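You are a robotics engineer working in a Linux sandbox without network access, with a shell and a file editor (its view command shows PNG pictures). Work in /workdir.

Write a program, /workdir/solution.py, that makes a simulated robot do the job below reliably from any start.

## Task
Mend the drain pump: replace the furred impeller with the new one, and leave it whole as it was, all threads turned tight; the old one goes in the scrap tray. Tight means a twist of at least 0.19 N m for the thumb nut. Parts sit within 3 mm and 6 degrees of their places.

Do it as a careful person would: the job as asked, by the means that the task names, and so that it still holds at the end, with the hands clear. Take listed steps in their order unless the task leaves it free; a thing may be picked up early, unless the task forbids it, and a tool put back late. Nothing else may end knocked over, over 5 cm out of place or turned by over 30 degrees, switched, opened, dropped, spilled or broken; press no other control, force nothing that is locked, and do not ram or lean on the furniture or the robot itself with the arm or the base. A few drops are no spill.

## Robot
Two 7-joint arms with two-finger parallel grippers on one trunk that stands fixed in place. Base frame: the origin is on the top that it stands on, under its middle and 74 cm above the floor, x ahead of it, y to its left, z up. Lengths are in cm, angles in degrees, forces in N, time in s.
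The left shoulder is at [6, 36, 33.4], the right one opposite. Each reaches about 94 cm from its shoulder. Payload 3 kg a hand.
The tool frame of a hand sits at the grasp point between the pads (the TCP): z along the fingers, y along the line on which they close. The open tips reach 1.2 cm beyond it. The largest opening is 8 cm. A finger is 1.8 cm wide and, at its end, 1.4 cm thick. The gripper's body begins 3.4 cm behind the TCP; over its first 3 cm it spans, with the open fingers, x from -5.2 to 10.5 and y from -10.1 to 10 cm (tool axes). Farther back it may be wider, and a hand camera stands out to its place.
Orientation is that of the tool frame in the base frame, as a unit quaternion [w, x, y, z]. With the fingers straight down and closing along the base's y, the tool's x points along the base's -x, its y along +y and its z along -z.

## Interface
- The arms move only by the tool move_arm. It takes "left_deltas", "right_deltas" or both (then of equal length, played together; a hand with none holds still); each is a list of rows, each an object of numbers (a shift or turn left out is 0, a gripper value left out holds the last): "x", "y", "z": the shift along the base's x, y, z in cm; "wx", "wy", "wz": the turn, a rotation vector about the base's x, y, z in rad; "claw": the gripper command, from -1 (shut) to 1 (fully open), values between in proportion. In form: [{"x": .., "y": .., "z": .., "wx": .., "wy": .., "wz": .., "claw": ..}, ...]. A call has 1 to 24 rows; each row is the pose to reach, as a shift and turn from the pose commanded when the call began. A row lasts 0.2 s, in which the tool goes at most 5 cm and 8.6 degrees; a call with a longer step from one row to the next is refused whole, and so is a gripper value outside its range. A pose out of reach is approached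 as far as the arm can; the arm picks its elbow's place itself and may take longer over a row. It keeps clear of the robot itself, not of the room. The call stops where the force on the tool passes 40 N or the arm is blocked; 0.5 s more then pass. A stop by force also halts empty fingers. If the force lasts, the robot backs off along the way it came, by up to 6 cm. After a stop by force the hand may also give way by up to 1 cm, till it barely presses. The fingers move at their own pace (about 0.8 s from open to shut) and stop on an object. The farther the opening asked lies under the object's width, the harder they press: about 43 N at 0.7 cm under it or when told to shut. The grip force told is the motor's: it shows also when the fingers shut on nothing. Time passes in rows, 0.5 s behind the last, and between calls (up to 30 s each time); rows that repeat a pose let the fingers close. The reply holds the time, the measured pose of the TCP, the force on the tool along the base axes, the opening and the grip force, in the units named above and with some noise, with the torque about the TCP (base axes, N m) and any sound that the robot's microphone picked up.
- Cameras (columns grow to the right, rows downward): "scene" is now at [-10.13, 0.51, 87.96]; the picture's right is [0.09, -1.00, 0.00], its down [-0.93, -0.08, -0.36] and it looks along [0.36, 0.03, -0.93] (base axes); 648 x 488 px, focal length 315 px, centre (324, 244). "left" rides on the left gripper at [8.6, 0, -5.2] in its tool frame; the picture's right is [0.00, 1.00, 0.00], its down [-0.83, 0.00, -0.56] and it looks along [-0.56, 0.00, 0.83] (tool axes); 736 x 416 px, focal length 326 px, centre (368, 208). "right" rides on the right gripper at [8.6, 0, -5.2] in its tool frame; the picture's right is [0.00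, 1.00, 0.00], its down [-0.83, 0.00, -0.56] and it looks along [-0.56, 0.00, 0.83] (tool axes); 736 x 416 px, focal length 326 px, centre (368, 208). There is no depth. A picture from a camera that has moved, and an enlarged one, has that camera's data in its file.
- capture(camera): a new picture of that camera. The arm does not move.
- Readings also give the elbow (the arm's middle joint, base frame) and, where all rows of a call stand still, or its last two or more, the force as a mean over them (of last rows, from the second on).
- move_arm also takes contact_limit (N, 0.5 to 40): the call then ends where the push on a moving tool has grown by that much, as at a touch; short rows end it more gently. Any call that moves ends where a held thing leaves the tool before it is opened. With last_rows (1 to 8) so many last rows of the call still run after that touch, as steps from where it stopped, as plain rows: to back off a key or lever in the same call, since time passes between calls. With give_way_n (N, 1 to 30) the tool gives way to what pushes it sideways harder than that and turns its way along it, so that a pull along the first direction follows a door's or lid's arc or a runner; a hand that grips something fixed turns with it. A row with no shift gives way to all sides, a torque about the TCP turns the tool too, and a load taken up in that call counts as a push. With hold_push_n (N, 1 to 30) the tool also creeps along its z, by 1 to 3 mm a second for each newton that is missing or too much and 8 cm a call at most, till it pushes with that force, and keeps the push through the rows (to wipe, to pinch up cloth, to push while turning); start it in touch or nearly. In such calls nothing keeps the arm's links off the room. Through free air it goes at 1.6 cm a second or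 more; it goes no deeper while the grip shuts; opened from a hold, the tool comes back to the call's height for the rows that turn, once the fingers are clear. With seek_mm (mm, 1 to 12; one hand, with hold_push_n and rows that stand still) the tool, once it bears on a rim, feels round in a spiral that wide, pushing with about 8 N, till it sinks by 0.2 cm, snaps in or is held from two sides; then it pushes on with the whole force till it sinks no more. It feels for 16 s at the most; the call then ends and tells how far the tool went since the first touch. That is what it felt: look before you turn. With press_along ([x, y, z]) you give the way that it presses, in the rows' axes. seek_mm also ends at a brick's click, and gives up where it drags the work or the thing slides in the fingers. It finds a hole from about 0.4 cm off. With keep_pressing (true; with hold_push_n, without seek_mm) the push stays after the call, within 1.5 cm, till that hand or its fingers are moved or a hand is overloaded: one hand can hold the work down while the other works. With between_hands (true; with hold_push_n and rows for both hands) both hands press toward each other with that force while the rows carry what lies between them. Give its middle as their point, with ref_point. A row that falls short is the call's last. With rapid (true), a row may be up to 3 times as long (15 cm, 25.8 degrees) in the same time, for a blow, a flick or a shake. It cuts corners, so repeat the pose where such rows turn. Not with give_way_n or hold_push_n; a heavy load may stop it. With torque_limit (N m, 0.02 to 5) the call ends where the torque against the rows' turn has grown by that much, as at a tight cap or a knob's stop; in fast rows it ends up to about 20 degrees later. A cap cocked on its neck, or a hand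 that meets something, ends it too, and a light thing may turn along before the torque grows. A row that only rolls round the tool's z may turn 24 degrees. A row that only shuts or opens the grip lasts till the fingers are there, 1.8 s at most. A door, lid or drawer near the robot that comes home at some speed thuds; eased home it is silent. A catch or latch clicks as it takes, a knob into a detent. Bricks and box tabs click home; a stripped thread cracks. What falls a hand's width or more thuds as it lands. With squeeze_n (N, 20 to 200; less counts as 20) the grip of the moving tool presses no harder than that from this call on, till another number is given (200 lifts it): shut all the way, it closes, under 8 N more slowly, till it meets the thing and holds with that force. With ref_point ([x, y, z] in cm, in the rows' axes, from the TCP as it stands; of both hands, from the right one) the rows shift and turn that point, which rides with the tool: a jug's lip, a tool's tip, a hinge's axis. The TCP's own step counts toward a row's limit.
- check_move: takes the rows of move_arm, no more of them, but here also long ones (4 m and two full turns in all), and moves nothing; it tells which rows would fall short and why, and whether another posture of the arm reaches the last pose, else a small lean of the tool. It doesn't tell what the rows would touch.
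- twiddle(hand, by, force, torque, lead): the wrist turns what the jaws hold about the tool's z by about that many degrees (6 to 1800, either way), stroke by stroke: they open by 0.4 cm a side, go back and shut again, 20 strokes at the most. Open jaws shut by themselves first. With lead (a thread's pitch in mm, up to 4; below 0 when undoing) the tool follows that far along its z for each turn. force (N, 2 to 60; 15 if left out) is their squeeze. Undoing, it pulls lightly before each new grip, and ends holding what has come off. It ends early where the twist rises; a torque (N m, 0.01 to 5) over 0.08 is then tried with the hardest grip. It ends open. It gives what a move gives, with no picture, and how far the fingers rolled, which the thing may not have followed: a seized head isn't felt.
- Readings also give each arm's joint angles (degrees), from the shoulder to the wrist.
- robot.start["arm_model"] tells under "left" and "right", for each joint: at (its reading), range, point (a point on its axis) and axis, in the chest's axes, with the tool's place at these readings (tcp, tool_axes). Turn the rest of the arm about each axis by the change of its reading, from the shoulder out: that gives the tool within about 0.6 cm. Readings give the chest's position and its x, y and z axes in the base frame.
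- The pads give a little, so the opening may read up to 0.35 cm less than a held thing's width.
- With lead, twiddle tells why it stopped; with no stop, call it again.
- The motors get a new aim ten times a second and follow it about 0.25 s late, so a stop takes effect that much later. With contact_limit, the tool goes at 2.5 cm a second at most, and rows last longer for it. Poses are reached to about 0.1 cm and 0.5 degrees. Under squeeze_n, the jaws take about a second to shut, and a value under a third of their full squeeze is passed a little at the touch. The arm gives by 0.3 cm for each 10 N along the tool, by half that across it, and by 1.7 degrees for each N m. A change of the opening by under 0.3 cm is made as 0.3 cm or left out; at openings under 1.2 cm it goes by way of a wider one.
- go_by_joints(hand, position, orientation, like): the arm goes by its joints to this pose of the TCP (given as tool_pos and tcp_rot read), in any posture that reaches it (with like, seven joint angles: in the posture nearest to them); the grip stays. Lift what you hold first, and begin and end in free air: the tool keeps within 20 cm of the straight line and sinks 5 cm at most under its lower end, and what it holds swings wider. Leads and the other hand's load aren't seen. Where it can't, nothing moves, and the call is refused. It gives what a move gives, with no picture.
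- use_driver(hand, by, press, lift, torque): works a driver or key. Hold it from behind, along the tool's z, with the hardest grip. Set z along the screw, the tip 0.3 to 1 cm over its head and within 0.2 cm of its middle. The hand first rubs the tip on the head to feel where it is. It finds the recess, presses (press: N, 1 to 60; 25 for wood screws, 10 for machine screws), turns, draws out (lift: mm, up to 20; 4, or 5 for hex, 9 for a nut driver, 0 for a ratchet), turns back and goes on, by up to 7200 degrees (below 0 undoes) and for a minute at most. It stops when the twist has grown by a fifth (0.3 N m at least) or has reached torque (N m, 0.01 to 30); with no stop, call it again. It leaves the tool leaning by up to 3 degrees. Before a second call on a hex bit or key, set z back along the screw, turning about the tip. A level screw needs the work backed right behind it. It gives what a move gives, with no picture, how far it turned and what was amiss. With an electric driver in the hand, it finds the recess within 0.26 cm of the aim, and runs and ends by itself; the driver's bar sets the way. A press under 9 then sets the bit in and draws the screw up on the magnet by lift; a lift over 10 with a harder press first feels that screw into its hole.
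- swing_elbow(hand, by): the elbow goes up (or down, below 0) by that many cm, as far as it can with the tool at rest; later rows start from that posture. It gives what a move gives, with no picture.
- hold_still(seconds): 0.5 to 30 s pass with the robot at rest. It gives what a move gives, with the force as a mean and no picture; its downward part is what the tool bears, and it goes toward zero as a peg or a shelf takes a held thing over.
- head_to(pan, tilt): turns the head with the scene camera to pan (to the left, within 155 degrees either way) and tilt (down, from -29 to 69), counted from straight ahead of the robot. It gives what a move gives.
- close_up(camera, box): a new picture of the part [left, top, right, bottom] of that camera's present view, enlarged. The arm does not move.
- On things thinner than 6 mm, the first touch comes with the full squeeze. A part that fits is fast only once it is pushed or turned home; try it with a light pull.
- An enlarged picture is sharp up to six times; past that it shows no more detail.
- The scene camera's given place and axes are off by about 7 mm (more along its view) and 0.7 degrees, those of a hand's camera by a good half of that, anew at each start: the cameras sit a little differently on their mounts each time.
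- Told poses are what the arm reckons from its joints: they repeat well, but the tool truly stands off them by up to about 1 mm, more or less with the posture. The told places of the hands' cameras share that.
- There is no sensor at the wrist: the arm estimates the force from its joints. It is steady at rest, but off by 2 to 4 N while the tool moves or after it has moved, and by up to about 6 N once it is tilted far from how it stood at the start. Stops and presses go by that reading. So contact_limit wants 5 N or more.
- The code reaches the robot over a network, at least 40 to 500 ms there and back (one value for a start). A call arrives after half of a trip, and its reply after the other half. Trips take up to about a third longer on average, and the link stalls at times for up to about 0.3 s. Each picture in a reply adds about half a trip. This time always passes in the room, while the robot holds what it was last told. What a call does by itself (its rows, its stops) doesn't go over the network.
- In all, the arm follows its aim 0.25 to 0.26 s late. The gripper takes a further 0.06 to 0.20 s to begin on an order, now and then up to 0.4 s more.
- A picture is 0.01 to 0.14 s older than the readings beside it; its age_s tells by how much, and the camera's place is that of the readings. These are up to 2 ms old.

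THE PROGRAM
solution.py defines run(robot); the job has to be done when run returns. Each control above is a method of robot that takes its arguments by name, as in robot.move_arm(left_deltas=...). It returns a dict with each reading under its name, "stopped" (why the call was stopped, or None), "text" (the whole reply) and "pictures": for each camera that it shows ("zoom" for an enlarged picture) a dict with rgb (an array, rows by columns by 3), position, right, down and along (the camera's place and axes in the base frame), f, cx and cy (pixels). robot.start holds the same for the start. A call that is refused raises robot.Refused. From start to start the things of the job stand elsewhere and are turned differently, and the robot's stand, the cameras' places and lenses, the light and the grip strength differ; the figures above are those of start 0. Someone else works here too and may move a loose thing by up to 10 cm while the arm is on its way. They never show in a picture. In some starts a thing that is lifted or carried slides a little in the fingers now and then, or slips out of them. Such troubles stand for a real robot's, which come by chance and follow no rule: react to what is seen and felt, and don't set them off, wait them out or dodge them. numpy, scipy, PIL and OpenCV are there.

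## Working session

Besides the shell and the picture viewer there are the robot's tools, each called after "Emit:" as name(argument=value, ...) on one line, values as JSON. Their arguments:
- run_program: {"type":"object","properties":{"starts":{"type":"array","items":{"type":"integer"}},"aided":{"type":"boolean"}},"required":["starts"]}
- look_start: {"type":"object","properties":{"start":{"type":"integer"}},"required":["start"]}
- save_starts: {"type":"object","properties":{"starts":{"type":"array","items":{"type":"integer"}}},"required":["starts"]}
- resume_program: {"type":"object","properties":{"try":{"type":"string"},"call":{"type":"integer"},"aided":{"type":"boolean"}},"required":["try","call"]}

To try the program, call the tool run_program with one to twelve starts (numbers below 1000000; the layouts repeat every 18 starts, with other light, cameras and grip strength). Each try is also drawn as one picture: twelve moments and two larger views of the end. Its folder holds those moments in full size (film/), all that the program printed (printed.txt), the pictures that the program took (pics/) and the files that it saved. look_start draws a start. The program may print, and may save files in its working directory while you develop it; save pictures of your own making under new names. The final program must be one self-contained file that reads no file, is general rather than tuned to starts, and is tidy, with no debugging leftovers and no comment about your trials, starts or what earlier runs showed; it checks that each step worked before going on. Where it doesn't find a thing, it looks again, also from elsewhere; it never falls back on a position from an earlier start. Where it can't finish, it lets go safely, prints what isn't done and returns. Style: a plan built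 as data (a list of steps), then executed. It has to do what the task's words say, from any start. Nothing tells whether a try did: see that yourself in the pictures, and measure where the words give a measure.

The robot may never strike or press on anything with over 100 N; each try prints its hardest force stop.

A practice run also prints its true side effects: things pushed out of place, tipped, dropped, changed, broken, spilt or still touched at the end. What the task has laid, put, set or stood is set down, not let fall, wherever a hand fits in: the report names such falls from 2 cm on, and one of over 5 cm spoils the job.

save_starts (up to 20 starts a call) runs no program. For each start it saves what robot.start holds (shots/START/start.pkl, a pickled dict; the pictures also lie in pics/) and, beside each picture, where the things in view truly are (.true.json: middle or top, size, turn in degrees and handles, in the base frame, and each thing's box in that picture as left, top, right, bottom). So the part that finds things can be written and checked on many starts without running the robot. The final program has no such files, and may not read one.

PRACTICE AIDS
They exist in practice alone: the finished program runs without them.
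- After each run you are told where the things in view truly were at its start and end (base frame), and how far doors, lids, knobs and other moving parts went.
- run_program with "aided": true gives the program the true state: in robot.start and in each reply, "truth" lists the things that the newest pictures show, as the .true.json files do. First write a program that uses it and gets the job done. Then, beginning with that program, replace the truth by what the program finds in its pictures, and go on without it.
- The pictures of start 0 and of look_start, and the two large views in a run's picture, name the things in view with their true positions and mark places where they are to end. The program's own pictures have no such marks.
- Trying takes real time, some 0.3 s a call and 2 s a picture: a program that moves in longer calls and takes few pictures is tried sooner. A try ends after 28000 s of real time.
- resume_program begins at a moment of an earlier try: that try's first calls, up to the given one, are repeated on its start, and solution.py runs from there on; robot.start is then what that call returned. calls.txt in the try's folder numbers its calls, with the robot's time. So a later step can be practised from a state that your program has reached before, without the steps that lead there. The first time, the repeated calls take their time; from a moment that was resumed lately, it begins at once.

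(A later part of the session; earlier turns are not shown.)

```bash
cd /workdir; cat my/p/e_bench.py
```

```text
# ---------------------------------------------------------------- the bench: what stands where, and where an arm can go

HOVER, CEILING = 6.0, 46.0
BACK_OF_BENCH = [Block((45, 150), (-200, 200), (0, 150))]


class Bench:
    def __init__(self, robot):
        self.arms = [Arm(robot, side) for side in ("left", "right")]
        self.pump, self.tray, self.leaflet = make_pump(), make_tray(), make_leaflet()
        self.parts = [make_nut("left nut", STUD_Y), make_nut("right nut", -STUD_Y), make_plate(), make_housing(),
                      make_impeller("furred impeller", "tan"), make_impeller("new impeller", "blue")]
        self.things = {thing.name: thing for thing in (self.pump, self.tray, self.leaflet, *self.parts)}
        self.worker, self.overviews = None, []

    def bodies(self, *skip):
        """The bodies of all that has been found, without these things and what they carry."""
        return [(TRUNK, np.eye(4))] + [thing.body for thing in self.things.values()
                                       if not thing.lost and thing not in skip and thing.carrier not in skip]

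    def carried_by(self, carrier):
        return [part for part in self.parts if part.carrier is carrier]

    # ---- going places

    def effort(self, arm, tools, opening, skip=(), margin=0.2):
        """How awkward each tool pose is for an arm: infinite where it is out of reach or too near to something."""
        balls, radii, span = arm.posture(tools, opening)
        swing = np.abs(arm.angles(tools)[0] - arm.easy_yaw(tools[:, :3, 3]))
        cost = (32 - span).clip(0) ** 2 / 10 + (span - 62).clip(0) ** 2 / 8 + (swing / 100) ** 2
        cost[(span < 20) | (span > 70.5) | (swing > WRIST_SWING) | ~clear_of_bench(tools, opening)] = np.inf
        for refused in arm.refused:
            length, angle = apart(tools, refused)
            cost += np.where((length < 1.5) & (angle < 10), np.inf, 10 * np.exp(-length / 4 - angle / 25))
        open_ = np.isfinite(cost)
        trunk, *things = self.bodies(*skip)
        own = (distance([trunk], balls[open_]) - radii).min(1, initial=FAR)
        room = (distance(things + [(BACK_OF_BENCH, self.pump.T)], balls[open_]) - radii).min(1, initial=FAR)
        cost[open_] += np.where(np.minimum(own, room) < margin, np.inf, (8 - own).clip(0) ** 2 / 6 + (3.5 - room).clip(0) ** 2)
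        return cost

    def effort_to_work(self, arm, tools, part, carrier):
        """The effort of coming down on each tool pose to take or leave a part there; on the pump, only upright."""
        lean, on_pump = 180 - tilt_of(tools), carrier is self.pump
        cost = np.where((lean > (4 if on_pump else 80)) | (np.abs(tools[:, 2, 1]) > 0.36), np.inf, lean / 5)
        if on_pump and isinstance(part, Nut):
            low, high = self.free_swing(arm, part)
            cost += np.abs(arm.angles(tools)[0] - (low + high) / 2) / 3 + (2000 / (high - low) if high > low else np.inf)
        for rise, weight in ((0, 1), (HOVER / 2, 0.1), (HOVER, 0.1)):
            open_ = np.isfinite(cost)
            if open_.any():
                skip = (part, self.pump) if on_pump else (part,)
                cost[open_] += weight * self.effort(arm, raised(tools[open_], rise), part.grip.opening, skip)
        return cost

    def free_swing(self, arm, nut):
        """The ends of the longest run of yaws through which a hand has room to turn on a nut's stud."""
        seat = self.pump.T @ nut.seats[0]
        yaws = arm.easy_yaw(seat[:3, 3]) + np.arange(-150, 151, 5)
        tools = np.array([nut.tool(yaw, seat) for yaw in yaws])
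        free = np.isfinite(self.effort(arm, tools, nut.grip.opening, (nut, self.pump), margin=1.0))
        runs = [list(run) for is_free, run in itertools.groupby(range(len(yaws)), free.__getitem__) if is_free]
        longest = max(runs, key=len, default=[0])
        return yaws[longest[0]], yaws[longest[-1]]

    def way(self, arm, goal, opening):
        """The lowest clear way from where the tool is to a pose in free air, or None."""
        start, load = arm.aim, self.carried_by(arm)
        for floor in np.arange(min(start[2, 3], goal[2, 3]), CEILING + 3, 3):
            first, last = (raised(T, max(0, min(floor, CEILING) - T[2, 3])) for T in (start, goal))
            for swing in (False, True):
                across = arm.crossing(first, last, swing)
                tools = np.array(across)
                if not np.isfinite(self.effort(arm, tools, opening, load, margin=1.2)).all():
                    continue
                if any(distance(self.bodies(part), apply_all(tools @ part.offset, part.hull)).min() < 1.8
                       for part in load):
                    continue
                poses = stretch(start, first) + across + stretch(last, goal)
                if arm.can_follow(poses):
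                    return poses
        return None

    def travel(self, arm, goal, opening=None):
        """Go to a pose in free air; an empty hand opens as asked on the way."""
        poses = self.way(arm, goal, opening or arm.width)
        if poses is None:
            arm.refused.append(goal)
            raise Trouble(f"the {arm.side} arm has no clear way")
        arm.move(poses, opening)

    def easiest(self, arm, tools, cost, rise=0.0):
        """The index of the cheapest tool pose that the robot agrees to come down on from rise above, or None."""
        cost = cost.copy()
        for _ in range(40):
            best = cost.argmin()
            if not np.isfinite(cost[best]):
                return None
            over = raised(tools[best], rise)
            high = max(arm.aim[2, 3], over[2, 3], 25)
            first, last = (raised(T, high - T[2, 3]) for T in (arm.aim, over))
            if arm.can_follow(stretch(over, tools[best], 2), arm.crossing(first, last, swing=True) + [over]):
                return best
            arm.refused.append(tools[best])
            length, angle = apart(tools, tools[best])
            cost += np.where((length < 1.5) & (angle < 10), np.inf, 10 * np.exp(-length / 4 - angle / 25))
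        return None

    def overview_pose(self, arm, turn):
        return pose((30, 20 * arm.sign, CEILING), pointing_down(-turn * arm.sign, 18))

    def park(self, arm):
        """Swing an arm out to its own side, or else back to where it overlooked the bench."""
        aside = arm.shoulder * (1, 1, 0) + (0, 40 * arm.sign, 40)
        for goal in (pose(aside, pointing_down(arm.easy_yaw(aside))), self.overview_pose(arm, 90)):
            poses = self.way(arm, goal, arm.width)
            if poses:
                arm.move(poses)
                return
        raise Trouble(f"the {arm.side} arm can't get out of the way")

    def put_to_work(self, arm):
        if arm is not self.worker:
            self.park(next(other for other in self.arms if other is not arm))
            self.worker = arm
        if not arm.calibrated:
            self.calibrate(arm)

    # ---- looking

    def view_of(self, arm, point, away, wish):
        """A picture with this point in its middle, taken from so far away and as near to the wished yaw as is easy."""
        turns = [(yaw, pitch) for yaw in range(0, 360, 15) for pitch in (0, 15, 30)]
        tools = np.array([pose(point, pointing_down(*turn)) @ pose(-apply(CAMERA_MOUNT, (0, 0, away))) for turn in turns])
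        yaws, pitches = np.array(turns).T
        cost = self.effort(arm, tools, 8, margin=2) + np.abs(wrapped(yaws - wish)) / 6 + pitches / 10
        cost += 20 * np.array([hidden(self.bodies()[:1], (T @ CAMERA_MOUNT)[:3, 3], np.array([point]))[0] for T in tools])
        best = self.easiest(arm, tools, np.where(tools[:, 2, 3] > CEILING, np.inf, cost))
        if best is None:
            return None
        self.travel(arm, tools[best], 8)
        return arm.look()

    def survey(self):
        """Find the leaflet, the pump, the tray and the new impeller from above; look from more sides while one is missing."""
        wanted = {self.leaflet: 1.5, self.pump: 1.0, self.tray: 1.5, self.things["new impeller"]: 0.7}
        arms = sorted(self.arms, key=lambda arm: arm.sign * arm.T[1, 3])
        for arm in arms:
            inward = pose((30, 20 * arm.sign, max(arm.T[2, 3], 35)), arm.T[:3, :3])
            arm.move(stretch(arm.aim, inward), 8)
        for turns in ((45, 135, 90), (180, -45, 0)):
            for arm, turn in itertools.product(arms, turns):
                arm.move(arm.crossing(arm.aim, self.overview_pose(arm, turn)))
                self.overviews.append(arm.look())
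            for thing in wanted:
                thing.lost = True
            for thing, step in wanted.items():
                T, score = sweep(thing, self.overviews, self.bodies(), (40, 0, 0), 54, step)
                if score > 0.8:
                    thing.stand(T)
            if not any(thing.lost for thing in wanted):
                break
        for thing in wanted:
            if thing.lost and thing is not self.leaflet:
                raise Trouble(f"the {thing.name} is nowhere to be seen")
        if self.pump.T[:2, 0] @ self.pump.T[:2, 3] < 0:
            self.pump.stand(self.pump.T @ upright(yaw=180))
        for part in self.parts[:-1]:
            part.stand(self.pump.T @ part.seats[0], self.pump)

    def calibrate(self, arm):
        """Learn how the arm's camera sits on the hand, and where the pump is, from its finger pads and three views."""
        pump, easy = self.pump, arm.easy_yaw(self.pump.T[:3, 3])
        middle = apply(pump.T, (0, 0, 8))
        views = [self.view_of(arm, middle, away, easy + turn) for away, turn in ((30, 0), (21, -75), (21, 75))]
        views = [view for view in views if view]
        if len(views) < 2:
            raise Trouble(f"the {arm.side} hand can't look at the pump")

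        def pad_terms(fix):
            return [(view, pad_edges(arm.width),
                     lambda x, view=view: (view.told @ fix @ nudge(x[:6]), view.tool @ pose((x[6], 0, x[7]))), [])
                    for view in views]

        def pump_terms(fix, T):
            pieces = [(pump.shapes, np.eye(4))] + [(part.shapes, part.offset) for part in self.carried_by(pump)]
            return [(view, shapes, lambda x, view=view, offset=offset: (view.told @ fix @ nudge(x[:6]), T @ upright(*x[8:]) @ offset),
                     [(other, T @ place) for other, place in pieces if other is not shapes] + self.bodies(pump))
                    for view in views for shapes, offset in pieces]

        x, _ = best_fit(pad_terms(np.eye(4)), (0.3, 0.3, 0.5, 0.01, 0.01, 0.01, 0.001, 0.001), 40, 0.9)
        fix, guesses = nudge(x[:6]), [upright(*pump.T[:2, 3], 0, yaw_of(pump.T))]
        for view in views:
            view.cam = view.told @ fix
        if not any(other.calibrated for other in self.arms):
            rough, _ = sweep(pump, views, self.bodies(pump), guesses[0][:3, 3], 3, 0.5)
            guesses = [rough, rough @ upright(yaw=180)]
        spread = (0.15, 0.1, 0.15, 0.5, 0.5, 0.5, 0.05, 0.05, 0.3, 0.3, 0.05, 1.5)
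        fits = [(*best_fit(pad_terms(fix) + pump_terms(fix, T), spread, 4, 0.7), T) for T in guesses]
        x, support, T = max(fits, key=lambda found: found[1])
        if support < SEEN:
            raise Trouble(f"the {arm.side} camera's pictures don't match the pump")
        arm.fix, arm.calibrated = fix @ nudge(x[:6]), True
        pump.stand(T @ upright(*x[8:]))

    def refresh_pump(self, view):
        others = self.bodies(self.pump) + [part.body for part in self.carried_by(self.pump)]
        T, support = fit_body([view], *self.pump.body, others, (0.08, 0.08, 0.005, 0.01, 0.01, 0.1))
        if support > SEEN:
            self.pump.stand(T)

    def fit_part(self, view, part, start):
        """The pose near start at which a picture shows a part that is at rest, and the share of its outline found."""
        across, along = part.play if part.carrier is self.pump else (0.2, 0.01)
        spread = (across, across, along, 0.1, 0.1, 4) if part.level else (0.1, 0.1, 0.1, 2, 2, 2)
        return fit_body([view], part.shapes, start, self.bodies(part), spread, tries=6)

    def see_on_pump(self, view, part):
        """Whether the picture shows the part on the pump, about where it is believed to be; notes its exact pose."""
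        self.refresh_pump(view)
        T, support = self.fit_part(view, part, part.T)
        if support > SEEN:
            part.stand(T, self.pump)
        return support > SEEN

    def see_loose(self, view, thing, reach=14):
        """Whether the picture shows a loose thing within reach of where it was last; notes its pose."""
        last, step = thing.T, max(0.3, reach / 70) if thing in self.parts else 0.8
        T, score = sweep(thing, [view], self.bodies(thing, thing.carrier or thing), last[:3, 3], reach, step)
        seen = score > 0.35
        if thing in self.parts:
            yaws = range(0, thing.symmetry, 15) if thing.symmetry < 90 else [0]
            starts = [last] + [T @ upright(yaw=yaw) for yaw in yaws if seen and thing.level]
            T, support = max((self.fit_part(view, thing, start) for start in starts), key=lambda found: found[1])
            seen = support > SEEN
        if seen:
            turns = round(wrapped(yaw_of(last) - yaw_of(T)) / thing.symmetry)
            thing.stand(T @ upright(yaw=turns * thing.symmetry), thing.carrier)
        return seen

    def see_fallen(self, views, part, middle):
        """Whether pictures from several sides show the part lying anyhow near middle; notes its pose and what carries it."""
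        others, supports = self.bodies(part), self.bodies(part, self.leaflet)[1:]
        cover = self.bodies(self.pump, self.tray, part)

        def tried(start):
            T, support = fit_body(views, part.shapes, start, others, (0.4, 0.4, 0.4, 8, 8, 8))
            return support - 0.3 * (1 - np.mean([view.shows(apply(T, part.hull), others) for view in views])), T
        found = [tried(part.T), tried(self.pump.T @ part.seats[0])]
        for least, most in ((0, 20), (40, 90 if isinstance(part, Nut) else 180)):
            if max(score for score, _ in found) < 0.8:
                found += map(tried, scan(part, views, orientations(part, least, most), middle, supports, cover)[:20])
        score, T = max(found, key=lambda pair: pair[0])
        if score < SEEN:
            return False
        on_pump = inverse(self.pump.T) @ T
        off_seat = on_pump[:3, 3] - part.seats[0, :3, 3]
        if tilt_of(T) < 4 and np.hypot(*off_seat[:2]) < 0.3 and -0.3 < off_seat[2] < 1.2:
            part.stand(upright(*T[:3, 3], yaw_of(T)), self.pump)
        elif tilt_of(T) < 4 and T[2, 3] < 0.25:
            part.stand(upright(*T[:2, 3], 0, yaw_of(T)))
        else:
            part.stand(T)
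        return True

    def search(self, thing):
        """Look for a loose thing from several sides, first at its last place and then around it."""
        arm, last = self.worker, thing.T[:3, 3] * (1, 1, 0)
        for place in (last, *circle(20, 0, 6, last)):
            views = []
            for turn in (0, 115, -115):
                view = self.view_of(arm, place + (0, 0, 3), 29, arm.easy_yaw(place) + turn)
                if view and not thing.lost and self.see_loose(view, thing, reach=40):
                    return
                views += [view] if view else []
            if thing in self.parts and len(views) > 1 and self.see_fallen(views, thing, place):
                return
        raise Trouble(f"the {thing.name} can't be found")

    def bareness(self, views, places, radius):
        """For each place, the share of the bench within this radius that the pictures show bare; below 0 if they show something."""
        points = (places[:, None] + np.vstack([circle(radius, 0, 16), circle(radius / 2, 0, 8), [(0, 0, 0)]])).reshape(-1, 3)
        grey, seen = np.zeros(len(points)), np.zeros(len(points))
        for view in views:
            shown = view.shows(points, self.bodies())
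            u, v = view.project(points[shown]).astype(int).T
            grey[shown] += view.likeness("grey")[v, u] > 0.2
            seen += shown
        grey, seen = grey.reshape(len(places), -1), seen.reshape(len(places), -1)
        return np.where((2 * grey < seen).sum(1) > 1, -1, (seen > 0).mean(1))

    def free_spots(self, part, rest):
        """Poses like rest on the bare bench around the pump, places by yaws, and the room that the part has in each."""
        offsets = np.arange(-36, 37, 3)
        places = self.pump.T[:3, 3] * (1, 1, 0) + lattice(offsets, offsets, [0])
        places = places[self.bareness(self.overviews, places, part.radius + 3) > 0.5]
        spots = np.array([upright(*place, yaw) for place in places for yaw in range(0, 360, 30)]).reshape(-1, 12, 4, 4)
        footprint = np.unique(np.c_[part.hull[:, :2].round(), np.ones(len(part.hull))], axis=0)
        return spots @ rest, distance(self.bodies(part), apply_all(spots, footprint)).min(2)
```

```bash
cd /workdir; cat my/p/f_job.py
```

```text
# ---------------------------------------------------------------- handling the parts

SHUT, FULL_SQUEEZE, NUT_SQUEEZE = 0.0, 200, 40
BEARING_TWIST, TIGHT_TWIST, PRESS_HOME, PRESS_FIT = 0.29, 0.24, 30, 1.0
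LEAST_STROKE, MOST_TURNING = 39, 2 * 360 * THREAD_LENGTH / THREAD_PITCH


def thread_left(nut):
    """How far a nut on its stud is from being right down."""
    return nut.offset[2, 3] - NUT_SEAT


class Job(Bench):
    """The steps of the job. Each can be taken up again at whatever point it was broken off."""

    def in_hand(self, part):
        return part.carrier in self.arms

    def check_jaws(self, part):
        if abs(self.worker.width - part.width) > 0.3:
            raise Trouble(f"the jaws don't hold the {part.name}")

    def check_hold(self, view, part):
        """Make sure that the part is still in the hand, and note how it sits there and whether it has slid."""
        self.check_jaws(part)
        across = unit(np.cross((0, 1, 0), apply(part.offset, part.hull.mean(0)) - CAMERA_MOUNT[:3, 3]))

        def shifted(x):
            return nudge(np.r_[x[0] * across + (0, x[1], 0), x[2:]]) @ part.offset
        term = (view, part.shapes, lambda x: (view.cam, view.tool @ shifted(x)), [])
        x, support = best_fit([term], (0.05, 0.03, 0.2, 0.5, 8), 8, 0.82)
        if support > 0.65 and abs(x[0]) < 0.06 and abs(x[3]) < 1.5:
            part.offset = shifted(x)
            return
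        part.slid = True
        term = (view, part.shapes, lambda x: (view.cam, view.tool @ nudge(x) @ part.offset), [])
        x, support = best_fit([term], (0.25, 0.03, 0.7, 0.5, 8, 2), 100, 0.85)
        if support > SEEN:
            part.offset = nudge(x) @ part.offset

    # ---- taking

    def choose(self, part, goals=None, carrier=None, wish=None):
        """The grasp with which to take a part so that it can be left at one of the goals, or None; puts the arm to work."""
        tools, costs = part.T @ part.grasps, {}
        for arm in self.arms:
            cost = self.effort_to_work(arm, tools, part, part.carrier) + 25 * (arm is not self.worker)
            if wish is not None:
                cost += np.abs(arm.angles(tools)[0] - wish) / 3
            open_ = np.isfinite(cost)
            if goals is not None and open_.any():
                there = (goals[:, None] @ part.grasps[open_]).reshape(-1, 4, 4)
                cost[open_] += self.effort_to_work(arm, there, part, carrier).reshape(len(goals), -1).min(0)
            costs[arm] = cost
        for arm in sorted(self.arms, key=lambda arm: costs[arm].min()):
            if np.isfinite(costs[arm]).any():
                self.put_to_work(arm)
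                best = self.easiest(arm, tools, costs[arm], HOVER)
                if best is not None:
                    return part.grasps[best]
        return None if goals is None else self.choose(part)

    def seize(self, part, goals=None, carrier=None, wish=None):
        """Close a hand on the part where it truly is, if possible in a way that serves the goals."""
        for _ in range(6):
            grasp = self.choose(part, goals, carrier, wish)
            if grasp is None:
                raise Trouble(f"no hand can get at the {part.name}")
            arm = self.worker
            self.travel(arm, raised(part.T @ grasp, HOVER), part.opening)
            if part.carrier is self.pump:
                if not self.see_on_pump(arm.look(), part):
                    raise Trouble(f"the {part.name} isn't seen on the pump")
            elif not self.see_loose(arm.look(), part):
                self.search(part)
                continue
            if is_near(raised(part.T @ grasp, HOVER), arm.aim, 0.7, 6):
                break
        else:
            raise Trouble(f"the {part.name} isn't where it was seen")
        if arm.come_down(part.T @ grasp):
            raise Trouble(f"the fingers touched something on the way down to the {part.name}")
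        T, support = self.fit_part(arm.look(), part, part.T)
        if support < SEEN or not is_near(T, part.T, 0.25, 6):
            raise Trouble(f"the {part.name} isn't between the fingers")
        part.stand(T, part.carrier)
        arm.jaws(SHUT, squeeze_n=FULL_SQUEEZE)
        self.check_jaws(part)

    def lift(self, part):
        """Lift the part that the jaws have closed on, which has centred it between them."""
        arm = self.worker
        held, clear = inverse(arm.aim) @ part.T, raised(arm.aim, HOVER)
        held[1, 3] = 0
        if arm.feel_to(raised(arm.aim, 2.5), limit=part.pull):
            raise Trouble(f"the {part.name} doesn't come free")
        part.carrier, part.offset, part.slid = arm, held, False
        arm.move(stretch(arm.aim, clear, 1.5))
        self.check_jaws(part)

    def pick_up(self, part, goals=None, carrier=None):
        if not self.in_hand(part):
            self.seize(part, goals, carrier)
            self.lift(part)

    # ---- leaving

    def bring_over(self, part, places, carrier, extra=0.0):
        """Hold the part over the easiest of these poses on a carrier (None: the bench), having looked at both.
        Gives the tool pose at which it would be there, or None if this grip can't take it to any."""
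        arm, extra = self.worker, extra + np.zeros(len(places))

        def tools():
            return (carrier.T if carrier else np.eye(4)) @ places @ inverse(part.offset)

        for _ in range(6):
            if part.slid and carrier is self.pump:
                return None
            cost, open_ = extra.copy(), np.isfinite(extra)
            cost[open_] += self.effort_to_work(arm, tools()[open_], part, carrier)
            best = self.easiest(arm, tools(), cost, HOVER)
            if best is None:
                return None
            self.travel(arm, raised(tools()[best], HOVER))
            view = arm.look()
            self.check_hold(view, part)
            if carrier is self.pump:
                self.refresh_pump(view)
                ready = not part.slid
            elif carrier is self.tray:
                ready = self.see_loose(view, self.tray)
                if not ready:
                    self.search(self.tray)
            else:
                ready = self.bareness([view], places[[best], :3, 3], part.radius + 1)[0] >= 0
                if not ready:
                    extra[apart(places, places[best])[0] < 2 * part.radius + 1] = np.inf
            if ready and is_near(raised(tools()[best], HOVER), arm.aim, 1.0 if carrier else 2.5, 6):
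                return tools()[best]
        raise Trouble(f"the {part.name} can't be brought over its place")

    def lower(self, part, tool, early=0.0):
        """Lower the held part till it touches, which should be with the tool at this pose or so much higher."""
        arm = self.worker
        arm.come_down(tool, (1.0 if part.slid else 0.45) - early, limit=6)
        self.check_jaws(part)
        if arm.T[2, 3] - tool[2, 3] > early + (1.5 if part.slid else 0.25):
            raise Trouble(f"the {part.name} catches on the way down")

    def let_go(self, part, T, carrier):
        """Open the jaws, rise, and make sure that the part stays at this pose."""
        arm = self.worker
        part.stand(T, carrier)
        arm.jaws(part.opening)
        arm.move(stretch(arm.aim, raised(arm.aim, HOVER), 1.5))
        if carrier is self.pump:
            if not (self.see_on_pump(arm.look(), part) and is_near(part.seats, part.offset, 0.22, 4).any()):
                raise Trouble(f"the {part.name} doesn't sit in its place")
        elif not self.see_loose(arm.look(), part, reach=2):
            raise Trouble(f"the {part.name} isn't seen where it was left")

    def put(self, part, tool, carrier):
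        self.lower(part, tool)
        self.let_go(part, tool @ part.offset, carrier)

    def set_aside(self, part, goals=None, carrier=None):
        """Leave the held part on the bench near the pump, where a hand that can take it on to the goals reaches it."""
        spots, room = self.free_spots(part)
        cost = np.where(room < 3, np.inf, apart(spots, self.pump.T)[0] / 4 + (6 - room).clip(0))
        if goals is not None:
            there = (goals[:, None] @ part.grasps).reshape(-1, 4, 4)
            onward = {arm: self.effort_to_work(arm, there, part, carrier) for arm in self.arms}
            arm = min(onward, key=lambda arm: onward[arm].min() + 10 * (arm is not self.worker))
            again = spots.reshape(-1, 4, 4) @ part.grasps[onward[arm].argmin() % len(part.grasps)]
            cost += self.effort_to_work(arm, again, part, None).reshape(cost.shape).min(1, keepdims=True)
        tool = self.bring_over(part, spots.reshape(-1, 4, 4), None, cost.ravel())
        if tool is None:
            raise Trouble(f"there is no room to put the {part.name} down")
        self.put(part, tool, None)

    def carry(self, part, places, carrier, wish=None):
        """Bring the part over one of these poses on a carrier, changing the grip on the bench if need be."""
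        for _ in range(5):
            self.pick_up(part, carrier.T @ places, carrier)
            yaws = self.worker.angles(carrier.T @ places @ inverse(part.offset))[0]
            tool = self.bring_over(part, places, carrier, 0 if wish is None else np.abs(yaws - wish) / 3)
            if tool is not None:
                return tool
            self.set_aside(part, carrier.T @ places, carrier)
        raise Trouble(f"no grip takes the {part.name} to the {carrier.name}")

    # ---- turning nuts

    def nut_tool(self, nut, yaw):
        return pose(apply(nut.T, (0, 0, nut.grip)), pointing_down(yaw))

    def free_swing(self, nut):
        """The longest run of yaws through which the working hand has room to turn on a nut's stud."""
        arm, place = self.worker, apply(self.pump.T @ nut.seats[0], (0, 0, nut.grip))
        yaws = arm.easy_yaw(place) + np.arange(-150, 151, 5)
        tools = np.array([pose(place, pointing_down(yaw)) for yaw in yaws])
        free = np.isfinite(self.effort(arm, tools, nut.opening, (nut, self.pump), margin=1.0))
        runs = [list(run) for is_free, run in itertools.groupby(range(len(yaws)), free.__getitem__) if is_free]
        if not runs:
            raise Trouble(f"the hand has no room to turn the {nut.name}")
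        longest = max(runs, key=len)
        return yaws[longest[0]], yaws[longest[-1]]

    def stroke_ends(self, nut):
        """The free swing, shortened to what the robot can follow from the tool's present yaw."""
        arm, ends = self.worker, []
        for end in self.free_swing(nut):
            poses = rolling(arm.aim, end - arm.yaw, step=13)
            reached = arm.first_short(poses)
            ends.append(end if reached == len(poses) else arm.yaw + (end - arm.yaw) * max(0, reached - 1) / len(poses))
        if ends[1] - ends[0] < LEAST_STROKE:
            arm.refused.append(arm.aim)
            raise Trouble(f"the hand has no room to turn the {nut.name}")
        return ends

    def turn_nut(self, nut, to_yaw, **options):
        """One stroke, with the hand following the thread. Gives True where a limit among the options ended it."""
        arm, from_yaw, out = self.worker, self.worker.yaw, thread_left(nut)

        def out_at(yaw):
            return np.clip(out + THREAD_PITCH * (yaw - from_yaw) / 360, 0, THREAD_LENGTH)
        stopped = arm.move(rolling(arm.aim, to_yaw - from_yaw, out_at(to_yaw) - out), **options)
        nut.offset = raised(nut.seats[0], out_at(arm.yaw))
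        return stopped

    def regrip(self, nut, at_yaw):
        arm = self.worker
        arm.jaws(nut.opening)
        arm.move(rolling(self.nut_tool(nut, arm.yaw), at_yaw - arm.yaw))
        arm.jaws(SHUT, squeeze_n=NUT_SQUEEZE)
        self.check_jaws(nut)

    def is_threaded(self):
        """Try the nut in the jaws with a light pull."""
        arm, height = self.worker, self.worker.T[2, 3]
        rest = raised(arm.aim, height - arm.aim[2, 3])
        arm.move([raised(rest, 0.33)] * 2)
        gone = arm.T[2, 3] - height
        arm.move([rest])
        return gone < 0.13

    def holds_twist(self, nut):
        """Turn on in small steps till the twist reads high, and measure it by what goes when the jaws open."""
        arm = self.worker
        for _ in range(LEAST_STROKE // 3):
            arm.move(rolling(arm.aim, -3) * 2)
            if arm.twist > BEARING_TWIST:
                break
        twist = arm.twist
        arm.move([arm.aim] * 3, nut.opening)
        return twist - arm.twist > TIGHT_TWIST

    def catch_thread(self, nut, low, high):
        """Turn the nut on the stud's tip under a light push till it holds."""
        arm = self.worker
        for _ in range(1 + math.ceil(720 / (high - low))):
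            arm.move([raised(arm.aim, -0.12)], squeeze_n=NUT_SQUEEZE)
            arm.move(rolling(arm.aim, low - arm.yaw), torque_limit=BEARING_TWIST)
            if self.is_threaded():
                return
            self.regrip(nut, high)
        raise Trouble(f"the {nut.name} doesn't catch its thread")

    def screw_down(self, nut):
        """Turn the nut in the jaws down its stud till it is tight."""
        arm, (low, high) = self.worker, self.stroke_ends(nut)
        self.catch_thread(nut, low, high)
        for _ in range(6 + math.ceil(MOST_TURNING / (high - low))):
            if arm.yaw - low < LEAST_STROKE:
                self.regrip(nut, high)
            from_yaw = arm.yaw
            bears = self.turn_nut(nut, low, torque_limit=BEARING_TWIST)
            if thread_left(nut) < 0.01 or bears and (thread_left(nut) < 0.12 or from_yaw - arm.yaw < 30):
                self.regrip(nut, max(arm.yaw, low + LEAST_STROKE))
                if self.holds_twist(nut):
                    return
                self.regrip(nut, high)
        raise Trouble(f"the {nut.name} doesn't come tight")

    # ---- the steps

    def get_ready(self):
        if not self.carried_by(self.pump):
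            self.survey()
        tools = self.pump.T @ np.array([pose((0, 0, NUT_SEAT), pointing_down(yaw)) for yaw in range(0, 360, 15)])
        self.put_to_work(min(self.arms, key=lambda arm: self.effort(arm, tools, 4, [self.pump]).clip(0, 30).mean()))

    def unscrew(self, nut):
        if nut.carrier is self.pump:
            self.seize(nut, wish=np.mean(self.free_swing(nut)))
            arm, (low, high) = self.worker, self.stroke_ends(nut)
            for _ in range(math.ceil(MOST_TURNING / (high - low))):
                self.turn_nut(nut, high)
                if thread_left(nut) > THREAD_LENGTH - THREAD_PITCH and not self.is_threaded():
                    break
                self.regrip(nut, low)
            else:
                raise Trouble(f"the {nut.name} doesn't come off")
            self.lift(nut)
        if self.in_hand(nut):
            self.set_aside(nut)

    def take_off(self, part):
        if part.carrier is self.pump:
            self.pick_up(part)
        if self.in_hand(part):
            self.set_aside(part)

    def look_at(self, thing):
        self.search(thing)

    def scrap(self, part):
        places = itertools.product((-2.4, 0, 2.4), (-0.9, 0, 0.9), [TRAY_FLOOR], range(0, 360, 30))
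        self.put(part, self.carry(part, np.array([upright(*place) for place in places]), self.tray), self.tray)

    def press_on(self, part):
        tool = self.carry(part, part.seats, self.pump)
        arm, goal = self.worker, tool @ part.offset
        self.lower(part, tool, early=PRESS_FIT)
        arm.move([arm.aim] * 12, hold_push_n=PRESS_HOME)
        goal = raised(goal, max(0, arm.T[2, 3] - tool[2, 3]))
        arm.move([raised(arm.aim, 0.03 * PRESS_HOME)] * 2)
        self.let_go(part, goal, self.pump)

    def seat(self, part):
        self.put(part, self.carry(part, part.seats, self.pump), self.pump)

    def screw_on(self, nut):
        wish = np.mean(self.free_swing(nut))
        if nut.carrier is self.pump:
            self.seize(nut, wish=wish)
        else:
            self.lower(nut, self.carry(nut, nut.seats, self.pump, wish), early=THREAD_LENGTH)
            nut.carrier, nut.offset = self.pump, raised(nut.seats[0], THREAD_LENGTH)
        self.screw_down(nut)
        self.let_go(nut, self.pump.T @ nut.seats[0], self.pump)

    def stand_clear(self):
        self.park(self.worker)

    # ---- when something goes wrong

    def recover(self):
        """Note a part that has left the hand, let go of what isn't being carried, and rise clear."""
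        arm = self.worker
        if arm is None:
            return
        for part in self.carried_by(arm):
            if arm.width < part.width - 0.3:
                part.stand(upright(*part.T[:2, 3]))
        if not self.carried_by(arm):
            arm.jaws(min(8, max(arm.width + 0.6, 3)))
        arm.feel_to(raised(arm.aim, np.clip(20 - arm.aim[2, 3], 0.5, HOVER)), limit=15)

    def give_up(self):
        """Put down what the hand holds, if need be right where it is, and move away."""
        arm = self.worker
        if arm is None:
            return
        with contextlib.suppress(Trouble):
            for part in self.carried_by(arm):
                self.set_aside(part)
        with contextlib.suppress(Trouble):
            for part in self.carried_by(arm):
                arm.feel_to(raised(arm.aim, -part.T[2, 3]))
                self.let_go(part, part.T, None)
        with contextlib.suppress(Trouble):
            self.stand_clear()


# ---------------------------------------------------------------- the plan

PLAN = [
    (Job.get_ready,),
    (Job.unscrew, "left nut"),
    (Job.unscrew, "right nut"),
    (Job.take_off, "clamp plate"),
    (Job.take_off, "pump housing"),
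    (Job.look_at, "scrap tray"),
    (Job.scrap, "furred impeller"),
    (Job.look_at, "new impeller"),
    (Job.press_on, "new impeller"),
    (Job.seat, "pump housing"),
    (Job.seat, "clamp plate"),
    (Job.screw_on, "left nut"),
    (Job.screw_on, "right nut"),
    (Job.stand_clear,),
]
ATTEMPTS = 5


def title(step):
    return " ".join([step[0].__name__.replace("_", " "), *step[1:]])


def attempt(job, step):
    """Do one step, taking it up again after trouble; gives whether it is done."""
    action, *names = step
    for _ in range(ATTEMPTS):
        try:
            action(job, *(job.things[name] for name in names))
            return True
        except Trouble as trouble:
            print(f"{title(step)}: {trouble}")
            with contextlib.suppress(Trouble):
                job.recover()
    return False


def run(robot):
    job = Job(robot)
    for done, step in enumerate(PLAN):
        if not attempt(job, step):
            job.give_up()
            print("Not done:", ", ".join(map(title, PLAN[done:])))
            return
    print("The pump is mended.")
```

```bash
cd /workdir; cat my/t_log.py; cat my/make.py my/ed.py my/lg.sh my/tr.sh; cat my/show.py my/off.py; ls my
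```

```text
# ---- development hooks
import time as _time, pickle as _pickle
_LOG=open('log.txt','w'); _N=[0,0.0]; _JOB=[]
def _log(*a): print(f'[{_N[0]} {_N[1]:.0f}s]',*a,file=_LOG,flush=True)
def _p(T): return 'None' if T is None else f'({T[0,3]:.2f} {T[1,3]:.2f} {T[2,3]:.2f} y{yaw_of(T):.1f} l{float(lean_of(T)):.1f})'
class _Robot:
    def __init__(s,r): s._r=r; s.start=r.start; s.Refused=r.Refused
    def __getattr__(s,n):
        f=getattr(s._r,n)
        def g(**k):
            o=f(**k); _N[0]+=1; _N[1]=o.get('time',_N[1])
            if n=='move_arm':
                h='left' if 'left_deltas' in k else 'right'; rows=k[h+'_deltas']; opt={a:b for a,b in k.items() if 'deltas' not in a}
                extra=[l for l in o['text'].split('\n') if not l.startswith(('left_','right_','time','chest','head','stop','right joints','left joints'))]
                _log('  mv',h[0],len(rows),opt or '',o[h+'_tool_pos'],'F',o.get(h+'_mean force',o[h+'_contact_force']),'Tz',o[h+'_ft_torque'][2],'w',o[h+'_width'],'g',o[h+'_gripper_force'],'j',[round(o[h+'_joint angles'][i]) for i in (0,1,2,6)],'e',round(o[h+'_elbow'][2]),(o['stopped'] or '')[11:110],extra or '')
            elif n=='check_move' and 'short' in o['text']: _log('  ck',o['text'][:200].replace('\n',' '))
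            elif n=='capture':
                _log('  pic')
                if 'truth' in o and _JOB and _JOB[0].worker:
                    t=o['truth']; t=t['things'] if isinstance(t,dict) else t; a=_JOB[0].worker
                    for x in t:
                        if 'centre' in x and x['name'][:4] in ('thum','clam','pump','new ','furr') and (np.linalg.norm(x['centre']-a.T[:3,3]-a.T[:3,2]*4)<4.5 or x['tilt']>3) and 'box' not in x['name']: _log('     true',x['name'],x['centre'],'in tool',apply(inverse(a.T),x['centre']).round(2),x['yaw'],x['tilt'])
            return o
        return g
def _wrap(owner,name,show):
    f=getattr(owner,name) if not isinstance(owner,dict) else owner[name]
    def g(*a,**k):
        t=_time.process_time(); r=f(*a,**k); _log(name,show(r,*a),f'cpu{_time.process_time()-t:.1f}'); return r
    g.__name__=name
    if isinstance(owner,dict): owner[name]=g
    else: setattr(owner,name,g)
_wrap(globals(),'sweep',lambda r,t,*a:f'{t.name} {_p(r[0])} {r[1]:.2f}')
_wrap(globals(),'best_fit',lambda r,*a:f'{np.round(r[0],2).tolist()} {r[1]:.2f}')
for _n in ('see_on_pump','see_loose'): _wrap(Bench,_n,lambda r,s,v,t,*a:f'{t.name} {r} {_p(t.T)}')
_wrap(Bench,'refresh_pump',lambda r,s,*a:_p(s.pump.T))
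_wrap(Bench,'calibrate',lambda r,s,a:f'{a.side} {_p(s.pump.T)} {a.fix[:3,3].round(3)} {Rotation.from_matrix(a.fix[:3,:3]).as_rotvec(degrees=True).round(3)}')
_wrap(Job,'check_hold',lambda r,s,v,p:f'{p.name} slid={p.slid} {_p(p.offset)}')
_wrap(Job,'choose',lambda r,s,p,*a:f'{p.name} {r is not None and (s.worker.side,np.round(s.worker.angles(p.T@r)))}')
_wrap(Job,'stroke_ends',lambda r,*a:np.round(r))
_look0=Arm.look
def _look(s):
    v=_look0(s)
    if _JOB: _pickle.dump(dict(fix=s.fix,width=s.width,things={n:(t.T,getattr(t.carrier,'name',getattr(t.carrier,'side',None))) for n,t in _JOB[0].things.items() if t.offset is not None}),open(f'st{_N[0]:03d}.pkl','wb'))
    return v
Arm.look=_look
_init0=Job.__init__
def _init(s,r): _init0(s,r); _JOB.append(s)
Job.__init__=_init
_rec0=Job.recover
def _rec(s):
    import sys; _log('!!!! TROUBLE',sys.exc_info()[1]); _rec0(s)
Job.recover=_rec
def _step(f):
    def g(job,*a): _log('====',f.__name__,*[t.name for t in a]); return f(job,*a)
    g.__name__=f.__name__; return g
PLAN[:]=[(_step(f),*n) for f,*n in PLAN]
_run0=run
def run(robot): _run0(_Robot(robot))
"""make.py [tail files]: joins my/p/*.py into my/sol.py, and with the tails into solution.py"""
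import glob,sys
core=''.join(open(f).read() for f in sorted(glob.glob('/workdir/my/p/*.py')))
open('/workdir/my/sol.py','w').write(core)
open('/workdir/solution.py','w').write(core+''.join('\n'+open(f).read() for f in sys.argv[1:]))
print(core.count('\n'),'lines')
def sub(f,a,b):
    f='/workdir/my/p/'+dict(G='a_geometry',T='b_things',V='c_vision',A='d_arm',B='e_bench',J='f_job')[f]+'.py'
    s=open(f).read(); assert s.count(a)==1,(f,s.count(a),a); open(f,'w').write(s.replace(a,b))
def between(f,a,b,new):
    f='/workdir/my/p/'+dict(G='a_geometry',T='b_things',V='c_vision',A='d_arm',B='e_bench',J='f_job')[f]+'.py'
    s=open(f).read(); assert s.count(a)==1,(f,s.count(a),a); i=s.index(a); j=s.index(b,i) if b else len(s); open(f,'w').write(s[:i]+new+s[j:])
#!/bin/bash
# lg.sh run fromcall tocall [grep -v pattern]: compact log
awk -v a=$2 -v b=$3 '{n=substr($1,2)+0; if(n>=a&&n<=b) print}' runs/$1*/log.txt | grep -v "${4:-ZZZZ}" | sed -E "s/ cpu[0-9.]+//; s/'contact_limit'/cl/; s/'//g; s/  +/ /g; s/, /,/g" | cut -c1-${W:-170}
#!/bin/bash
# tr.sh run nth before after: log around the nth trouble
n=$(grep -n '!!!!' runs/$1/log.txt | sed -n "$2p" | cut -d: -f1); echo "--- $1"
sed -n "$((n-$3)),$((n+$4))p" runs/$1/log.txt | grep -v "${5:-ZZZZ}" | sed -E "s/ cpu[0-9.]+//; s/'contact_limit'/cl/; s/'//g; s/  +/ /g; s/, /,/g" | cut -c1-${W:-165}
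"""show.py run cols call[:bodies] ...: pictures of a try with the beliefs (before the picture was used) drawn in"""
from off import *
import os
def state(run,call):
    st=pickle.load(open(f'runs/{run}/st{call:03d}.pkl','rb')); sts=sorted(int(os.path.basename(x)[2:-4]) for x in glob.glob(f'runs/{run}/st*.pkl')); fs=sorted((x for x in glob.glob(f'runs/{run}/pics/*.png') if '/000_' not in x),key=lambda x:int(os.path.basename(x).split('_')[0])); f=fs[sts.index(call)-len(sts)]
    p=pic(f); v=View(p,st['fix'],finger_shapes(st['width']))
    things={t.name:t for t in (make_pump(),make_tray(),make_leaflet(),make_nut('left nut',4.6),make_nut('right nut',-4.6),make_plate(),make_housing(),make_impeller('furred impeller','tan'),make_impeller('new impeller','blue'))}
    for n,(T,c) in st['things'].items(): things[n].offset=T; things[n].on=c
    return v,p['rgb'],{n:t for n,t in things.items() if t.offset is not None},st
if __name__=='__main__':
    ims=[]
    for c in sys.argv[3:]:
        v,rgb,th,_=state(sys.argv[1],int(c)); sc=float(os.environ.get('SC',1))
        im=draw(v,[] if os.environ.get('RAW') else [t.body for t in th.values()],sc=sc,rgb=rgb,gain=float(os.environ.get('GAIN',1.2))); cv2.putText(im,c,(5,20),0,.7,(255,255,0),2); ims.append(im)
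    grid(ims,int(sys.argv[2]))
import sys,json,glob,time,pickle,re
sys.path.insert(0,'/workdir/my')
from sol import *
from PIL import Image
np.set_printoptions(precision=2,suppress=True,linewidth=200)
def pic(path):
    d=json.load(open(path[:-4]+'.json')); d['rgb']=np.array(Image.open(path).convert('RGB')); return d
def pk(n): return pickle.load(open('/workdir/runs/'+n+'.pkl','rb'))['pic']
def truth(s):
    d={}
    for k in (s%18,s%18+18):
      for c in ('scene','left','right'):
        for t in json.load(open(f'/workdir/shots/{k}/pics/000_{c}.true.json'))['things']: d.setdefault(t['name'],t)
    if s%18==15: d['new impeller']=dict(centre=[10.1,19.4,1.3],yaw=80)
    g=lambda n,k='centre',dy=0:upright(*(d[n].get('top') or d[n][k])[:2],0,d[n]['yaw']+dy)
    return dict(pump=g('clamp plate',dy=90),tray=g('scrap tray'),new=g('new impeller'),leaflet=g('drain pump leaflet'))
def yaw(T): return math.degrees(math.atan2(T[1,0],T[0,0]))
def draw(view,bodies,sc=1,gain=1.,rgb=None,marks=()):
    rgb=np.clip(np.exp(view.tone)-20,0,255) if rgb is None else rgb
    im=cv2.resize(np.clip(rgb*gain,0,255).astype(np.uint8),None,fx=sc,fy=sc,interpolation=cv2.INTER_CUBIC)
    for k,(s,T) in enumerate(bodies):
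        try: P,_=outline(s,T,view.cam[:3,3],3*apart(view.cam,T)[0]/view.focal/sc,[view.hand]+bodies[:k]+bodies[k+1:])
        except ValueError: continue
        for u,v in view.project(apply(T,P))*sc:
            if 0<=u<im.shape[1] and 0<=v<im.shape[0]: im[int(v),int(u)]=(255,0,255)
    for t in marks:
        for P in t.marks.values():
            for u,v in view.project(apply(t.T,P))*sc: cv2.circle(im,(int(u),int(v)),1,(0,255,255),-1)
    return im
def grid(ims,cols,out='/workdir/my/v.png'):
    h=max(i.shape[0] for i in ims); w=max(i.shape[1] for i in ims)
    M=np.zeros((h*((len(ims)+cols-1)//cols),w*cols,3),np.uint8)
    for k,i in enumerate(ims): M[(k//cols)*h:(k//cols)*h+i.shape[0],(k%cols)*w:(k%cols)*w+i.shape[1]]=i
    Image.fromarray(M).save(out)
P1.pkl
P3.pkl
b1.py
b2.py
b3.py
b4.py
b5.py
b6.py
b7.py
b8.py
bundle.py
dev.py
ed.py
fix1.pkl
lg.sh
lib0.py
m0.png
m1.png
m2.png
make.py
mont.py
o1.py
o2.py
o3.py
o4.py
o5.py
off.py
p
p_v1
show.py
sol.py
t_log.py
t_survey.py
t_x.py
tr.sh
v.png
v2.png
vis.py
```

```bash
cd /workdir; grep -h -B1 -A3 "left the tool" runs/027_*/log.txt runs/025_*/log.txt | grep -v "TROUBLE" | sed -E "s/ cpu[0-9.]+//; s/'contact_limit'/cl/; s/'//g; s/  +/ /g; s/, /,/g" | cut -c1-190 | head -50
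```

```text
[146 296s] mv r 7 {cl: 15} [26.07,7.09,15.04] F [-0.4,2.3,-1.6] Tz -0.03 w 4.33 g 43.4 j [28,7,36,-20] e 64 
[147 297s] mv r 3 [26.02,7.06,18.5] F [0.2,0.9,1.2] Tz -0.03 w 1.79 g 0.1 j [28,2,37,-24] e 65 row 3 (right hand): the held thing left the tool; the commanded pose is now the measured one 
[148 298s] mv r 1 [26.01,7.06,18.52] F [0.42,1.08,1.09] Tz 0.02 w 3.0 g 0.1 j [28,1,37,-24] e 65 
[149 300s] mv r 5 {cl: 15} [26.0,7.07,20.01] F [0.8,0.3,-1.5] Tz 0.03 w 3.0 g 0.0 j [28,-1,38,-26] e 65 
[149 300s] ==== take_off clamp plate
--
[73 150s] mv r 3 [30.89,11.61,19.2] F [-1.6,-1.3,-0.7] Tz -0.06 w 2.4 g 42.4 j [34,11,28,-190] e 63 
[76 156s] mv r 24 [33.91,-0.39,13.98] F [-0.7,-1.0,0.8] Tz -0.07 w 0.0 g 33.0 j [35,5,17,-95] e 64 row 15 (right hand): the held thing left the tool; the commanded pose is now the measured o
[77 157s] mv r 1 [33.89,-0.37,13.98] F [-0.82,-1.12,0.72] Tz -0.06 w 3.0 g 0.0 j [35,5,17,-95] e 64 
[78 161s] mv r 14 {cl: 15} [33.91,-0.41,19.95] F [-1.1,-1.3,-0.1] Tz -0.12 w 3.0 g 0.0 j [35,-4,18,-98] e 66 
[78 161s] ==== unscrew left nut
--
[305 464s] mv r 1 {squeeze_n: 200} [24.94,23.0,1.71] F [-1.15,0.3,1.45] Tz 0.14 w 4.33 g 40.0 j [47,45,25,-58] e 50 
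[306 466s] mv r 7 {cl: 15} [24.99,22.96,3.92] F [1.6,-0.2,0.5] Tz 0.02 w 1.2 g 0.0 j [46,43,26,-58] e 52 row 5 (right hand): the held thing left the tool; the commanded pose is now the measu
[307 467s] mv r 1 [25.0,22.96,3.92] F [1.52,-0.06,0.46] Tz 0.02 w 3.05 g 0.1 j [46,43,26,-58] e 52 
[308 470s] mv r 14 {cl: 15} [25.06,22.97,9.95] F [0.7,0.5,-0.4] Tz 0.22 w 3.05 g 0.0 j [43,36,31,-61] e 55 
[308 470s] ==== seat clamp plate
--
[296 458s] mv r 7 {cl: 10} [34.98,-13.09,3.97] F [0.2,-1.8,-1.8] Tz -0.05 w 2.38 g 41.2 j [-4,19,31,-17] e 61 
[297 460s] mv r 3 [34.96,-13.05,7.47] F [-0.1,-1.0,-0.8] Tz -0.04 w 0.0 g 30.3 j [-16,11,48,-30] e 63 row 3 (right hand): the held thing left the tool; the commanded pose is now the measured
[298 461s] mv r 1 [34.96,-13.04,7.47] F [-0.23,-0.87,-0.85] Tz -0.05 w 2.99 g 0.0 j [-16,11,47,-30] e 63 
[299 464s] mv r 14 {cl: 15} [35.0,-13.07,13.47] F [0.8,-1.5,-2.4] Tz -0.02 w 2.99 g 0.0 j [-20,-12,63,-69] e 65 
[299 464s] ==== screw_on left nut
--
[147 254s] mv r 3 [30.98,2.05,18.55] F [-1.6,-2.5,-1.3] Tz -0.19 w 4.32 g 43.4 j [37,-2,20,-35] e 65 
[150 257s] mv r 13 [29.31,18.19,14.37] F [0.0,0.0,-0.6] Tz 0.04 w 0.33 g 0.0 j [45,24,22,-47] e 59 row 7 (right hand): the held thing left the tool; the commanded pose is now the measured on
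[151 258s] mv r 1 [29.3,18.16,14.37] F [0.19,-0.38,-0.19] Tz 0.01 w 3.0 g 0.0 j [45,24,22,-47] e 59 
[152 262s] mv r 14 {cl: 15} [29.33,18.19,20.03] F [-0.5,-2.3,-0.7] Tz -0.29 w 3.0 g 0.1 j [44,18,24,-50] e 61 
[152 262s] ==== take_off clamp plate
```

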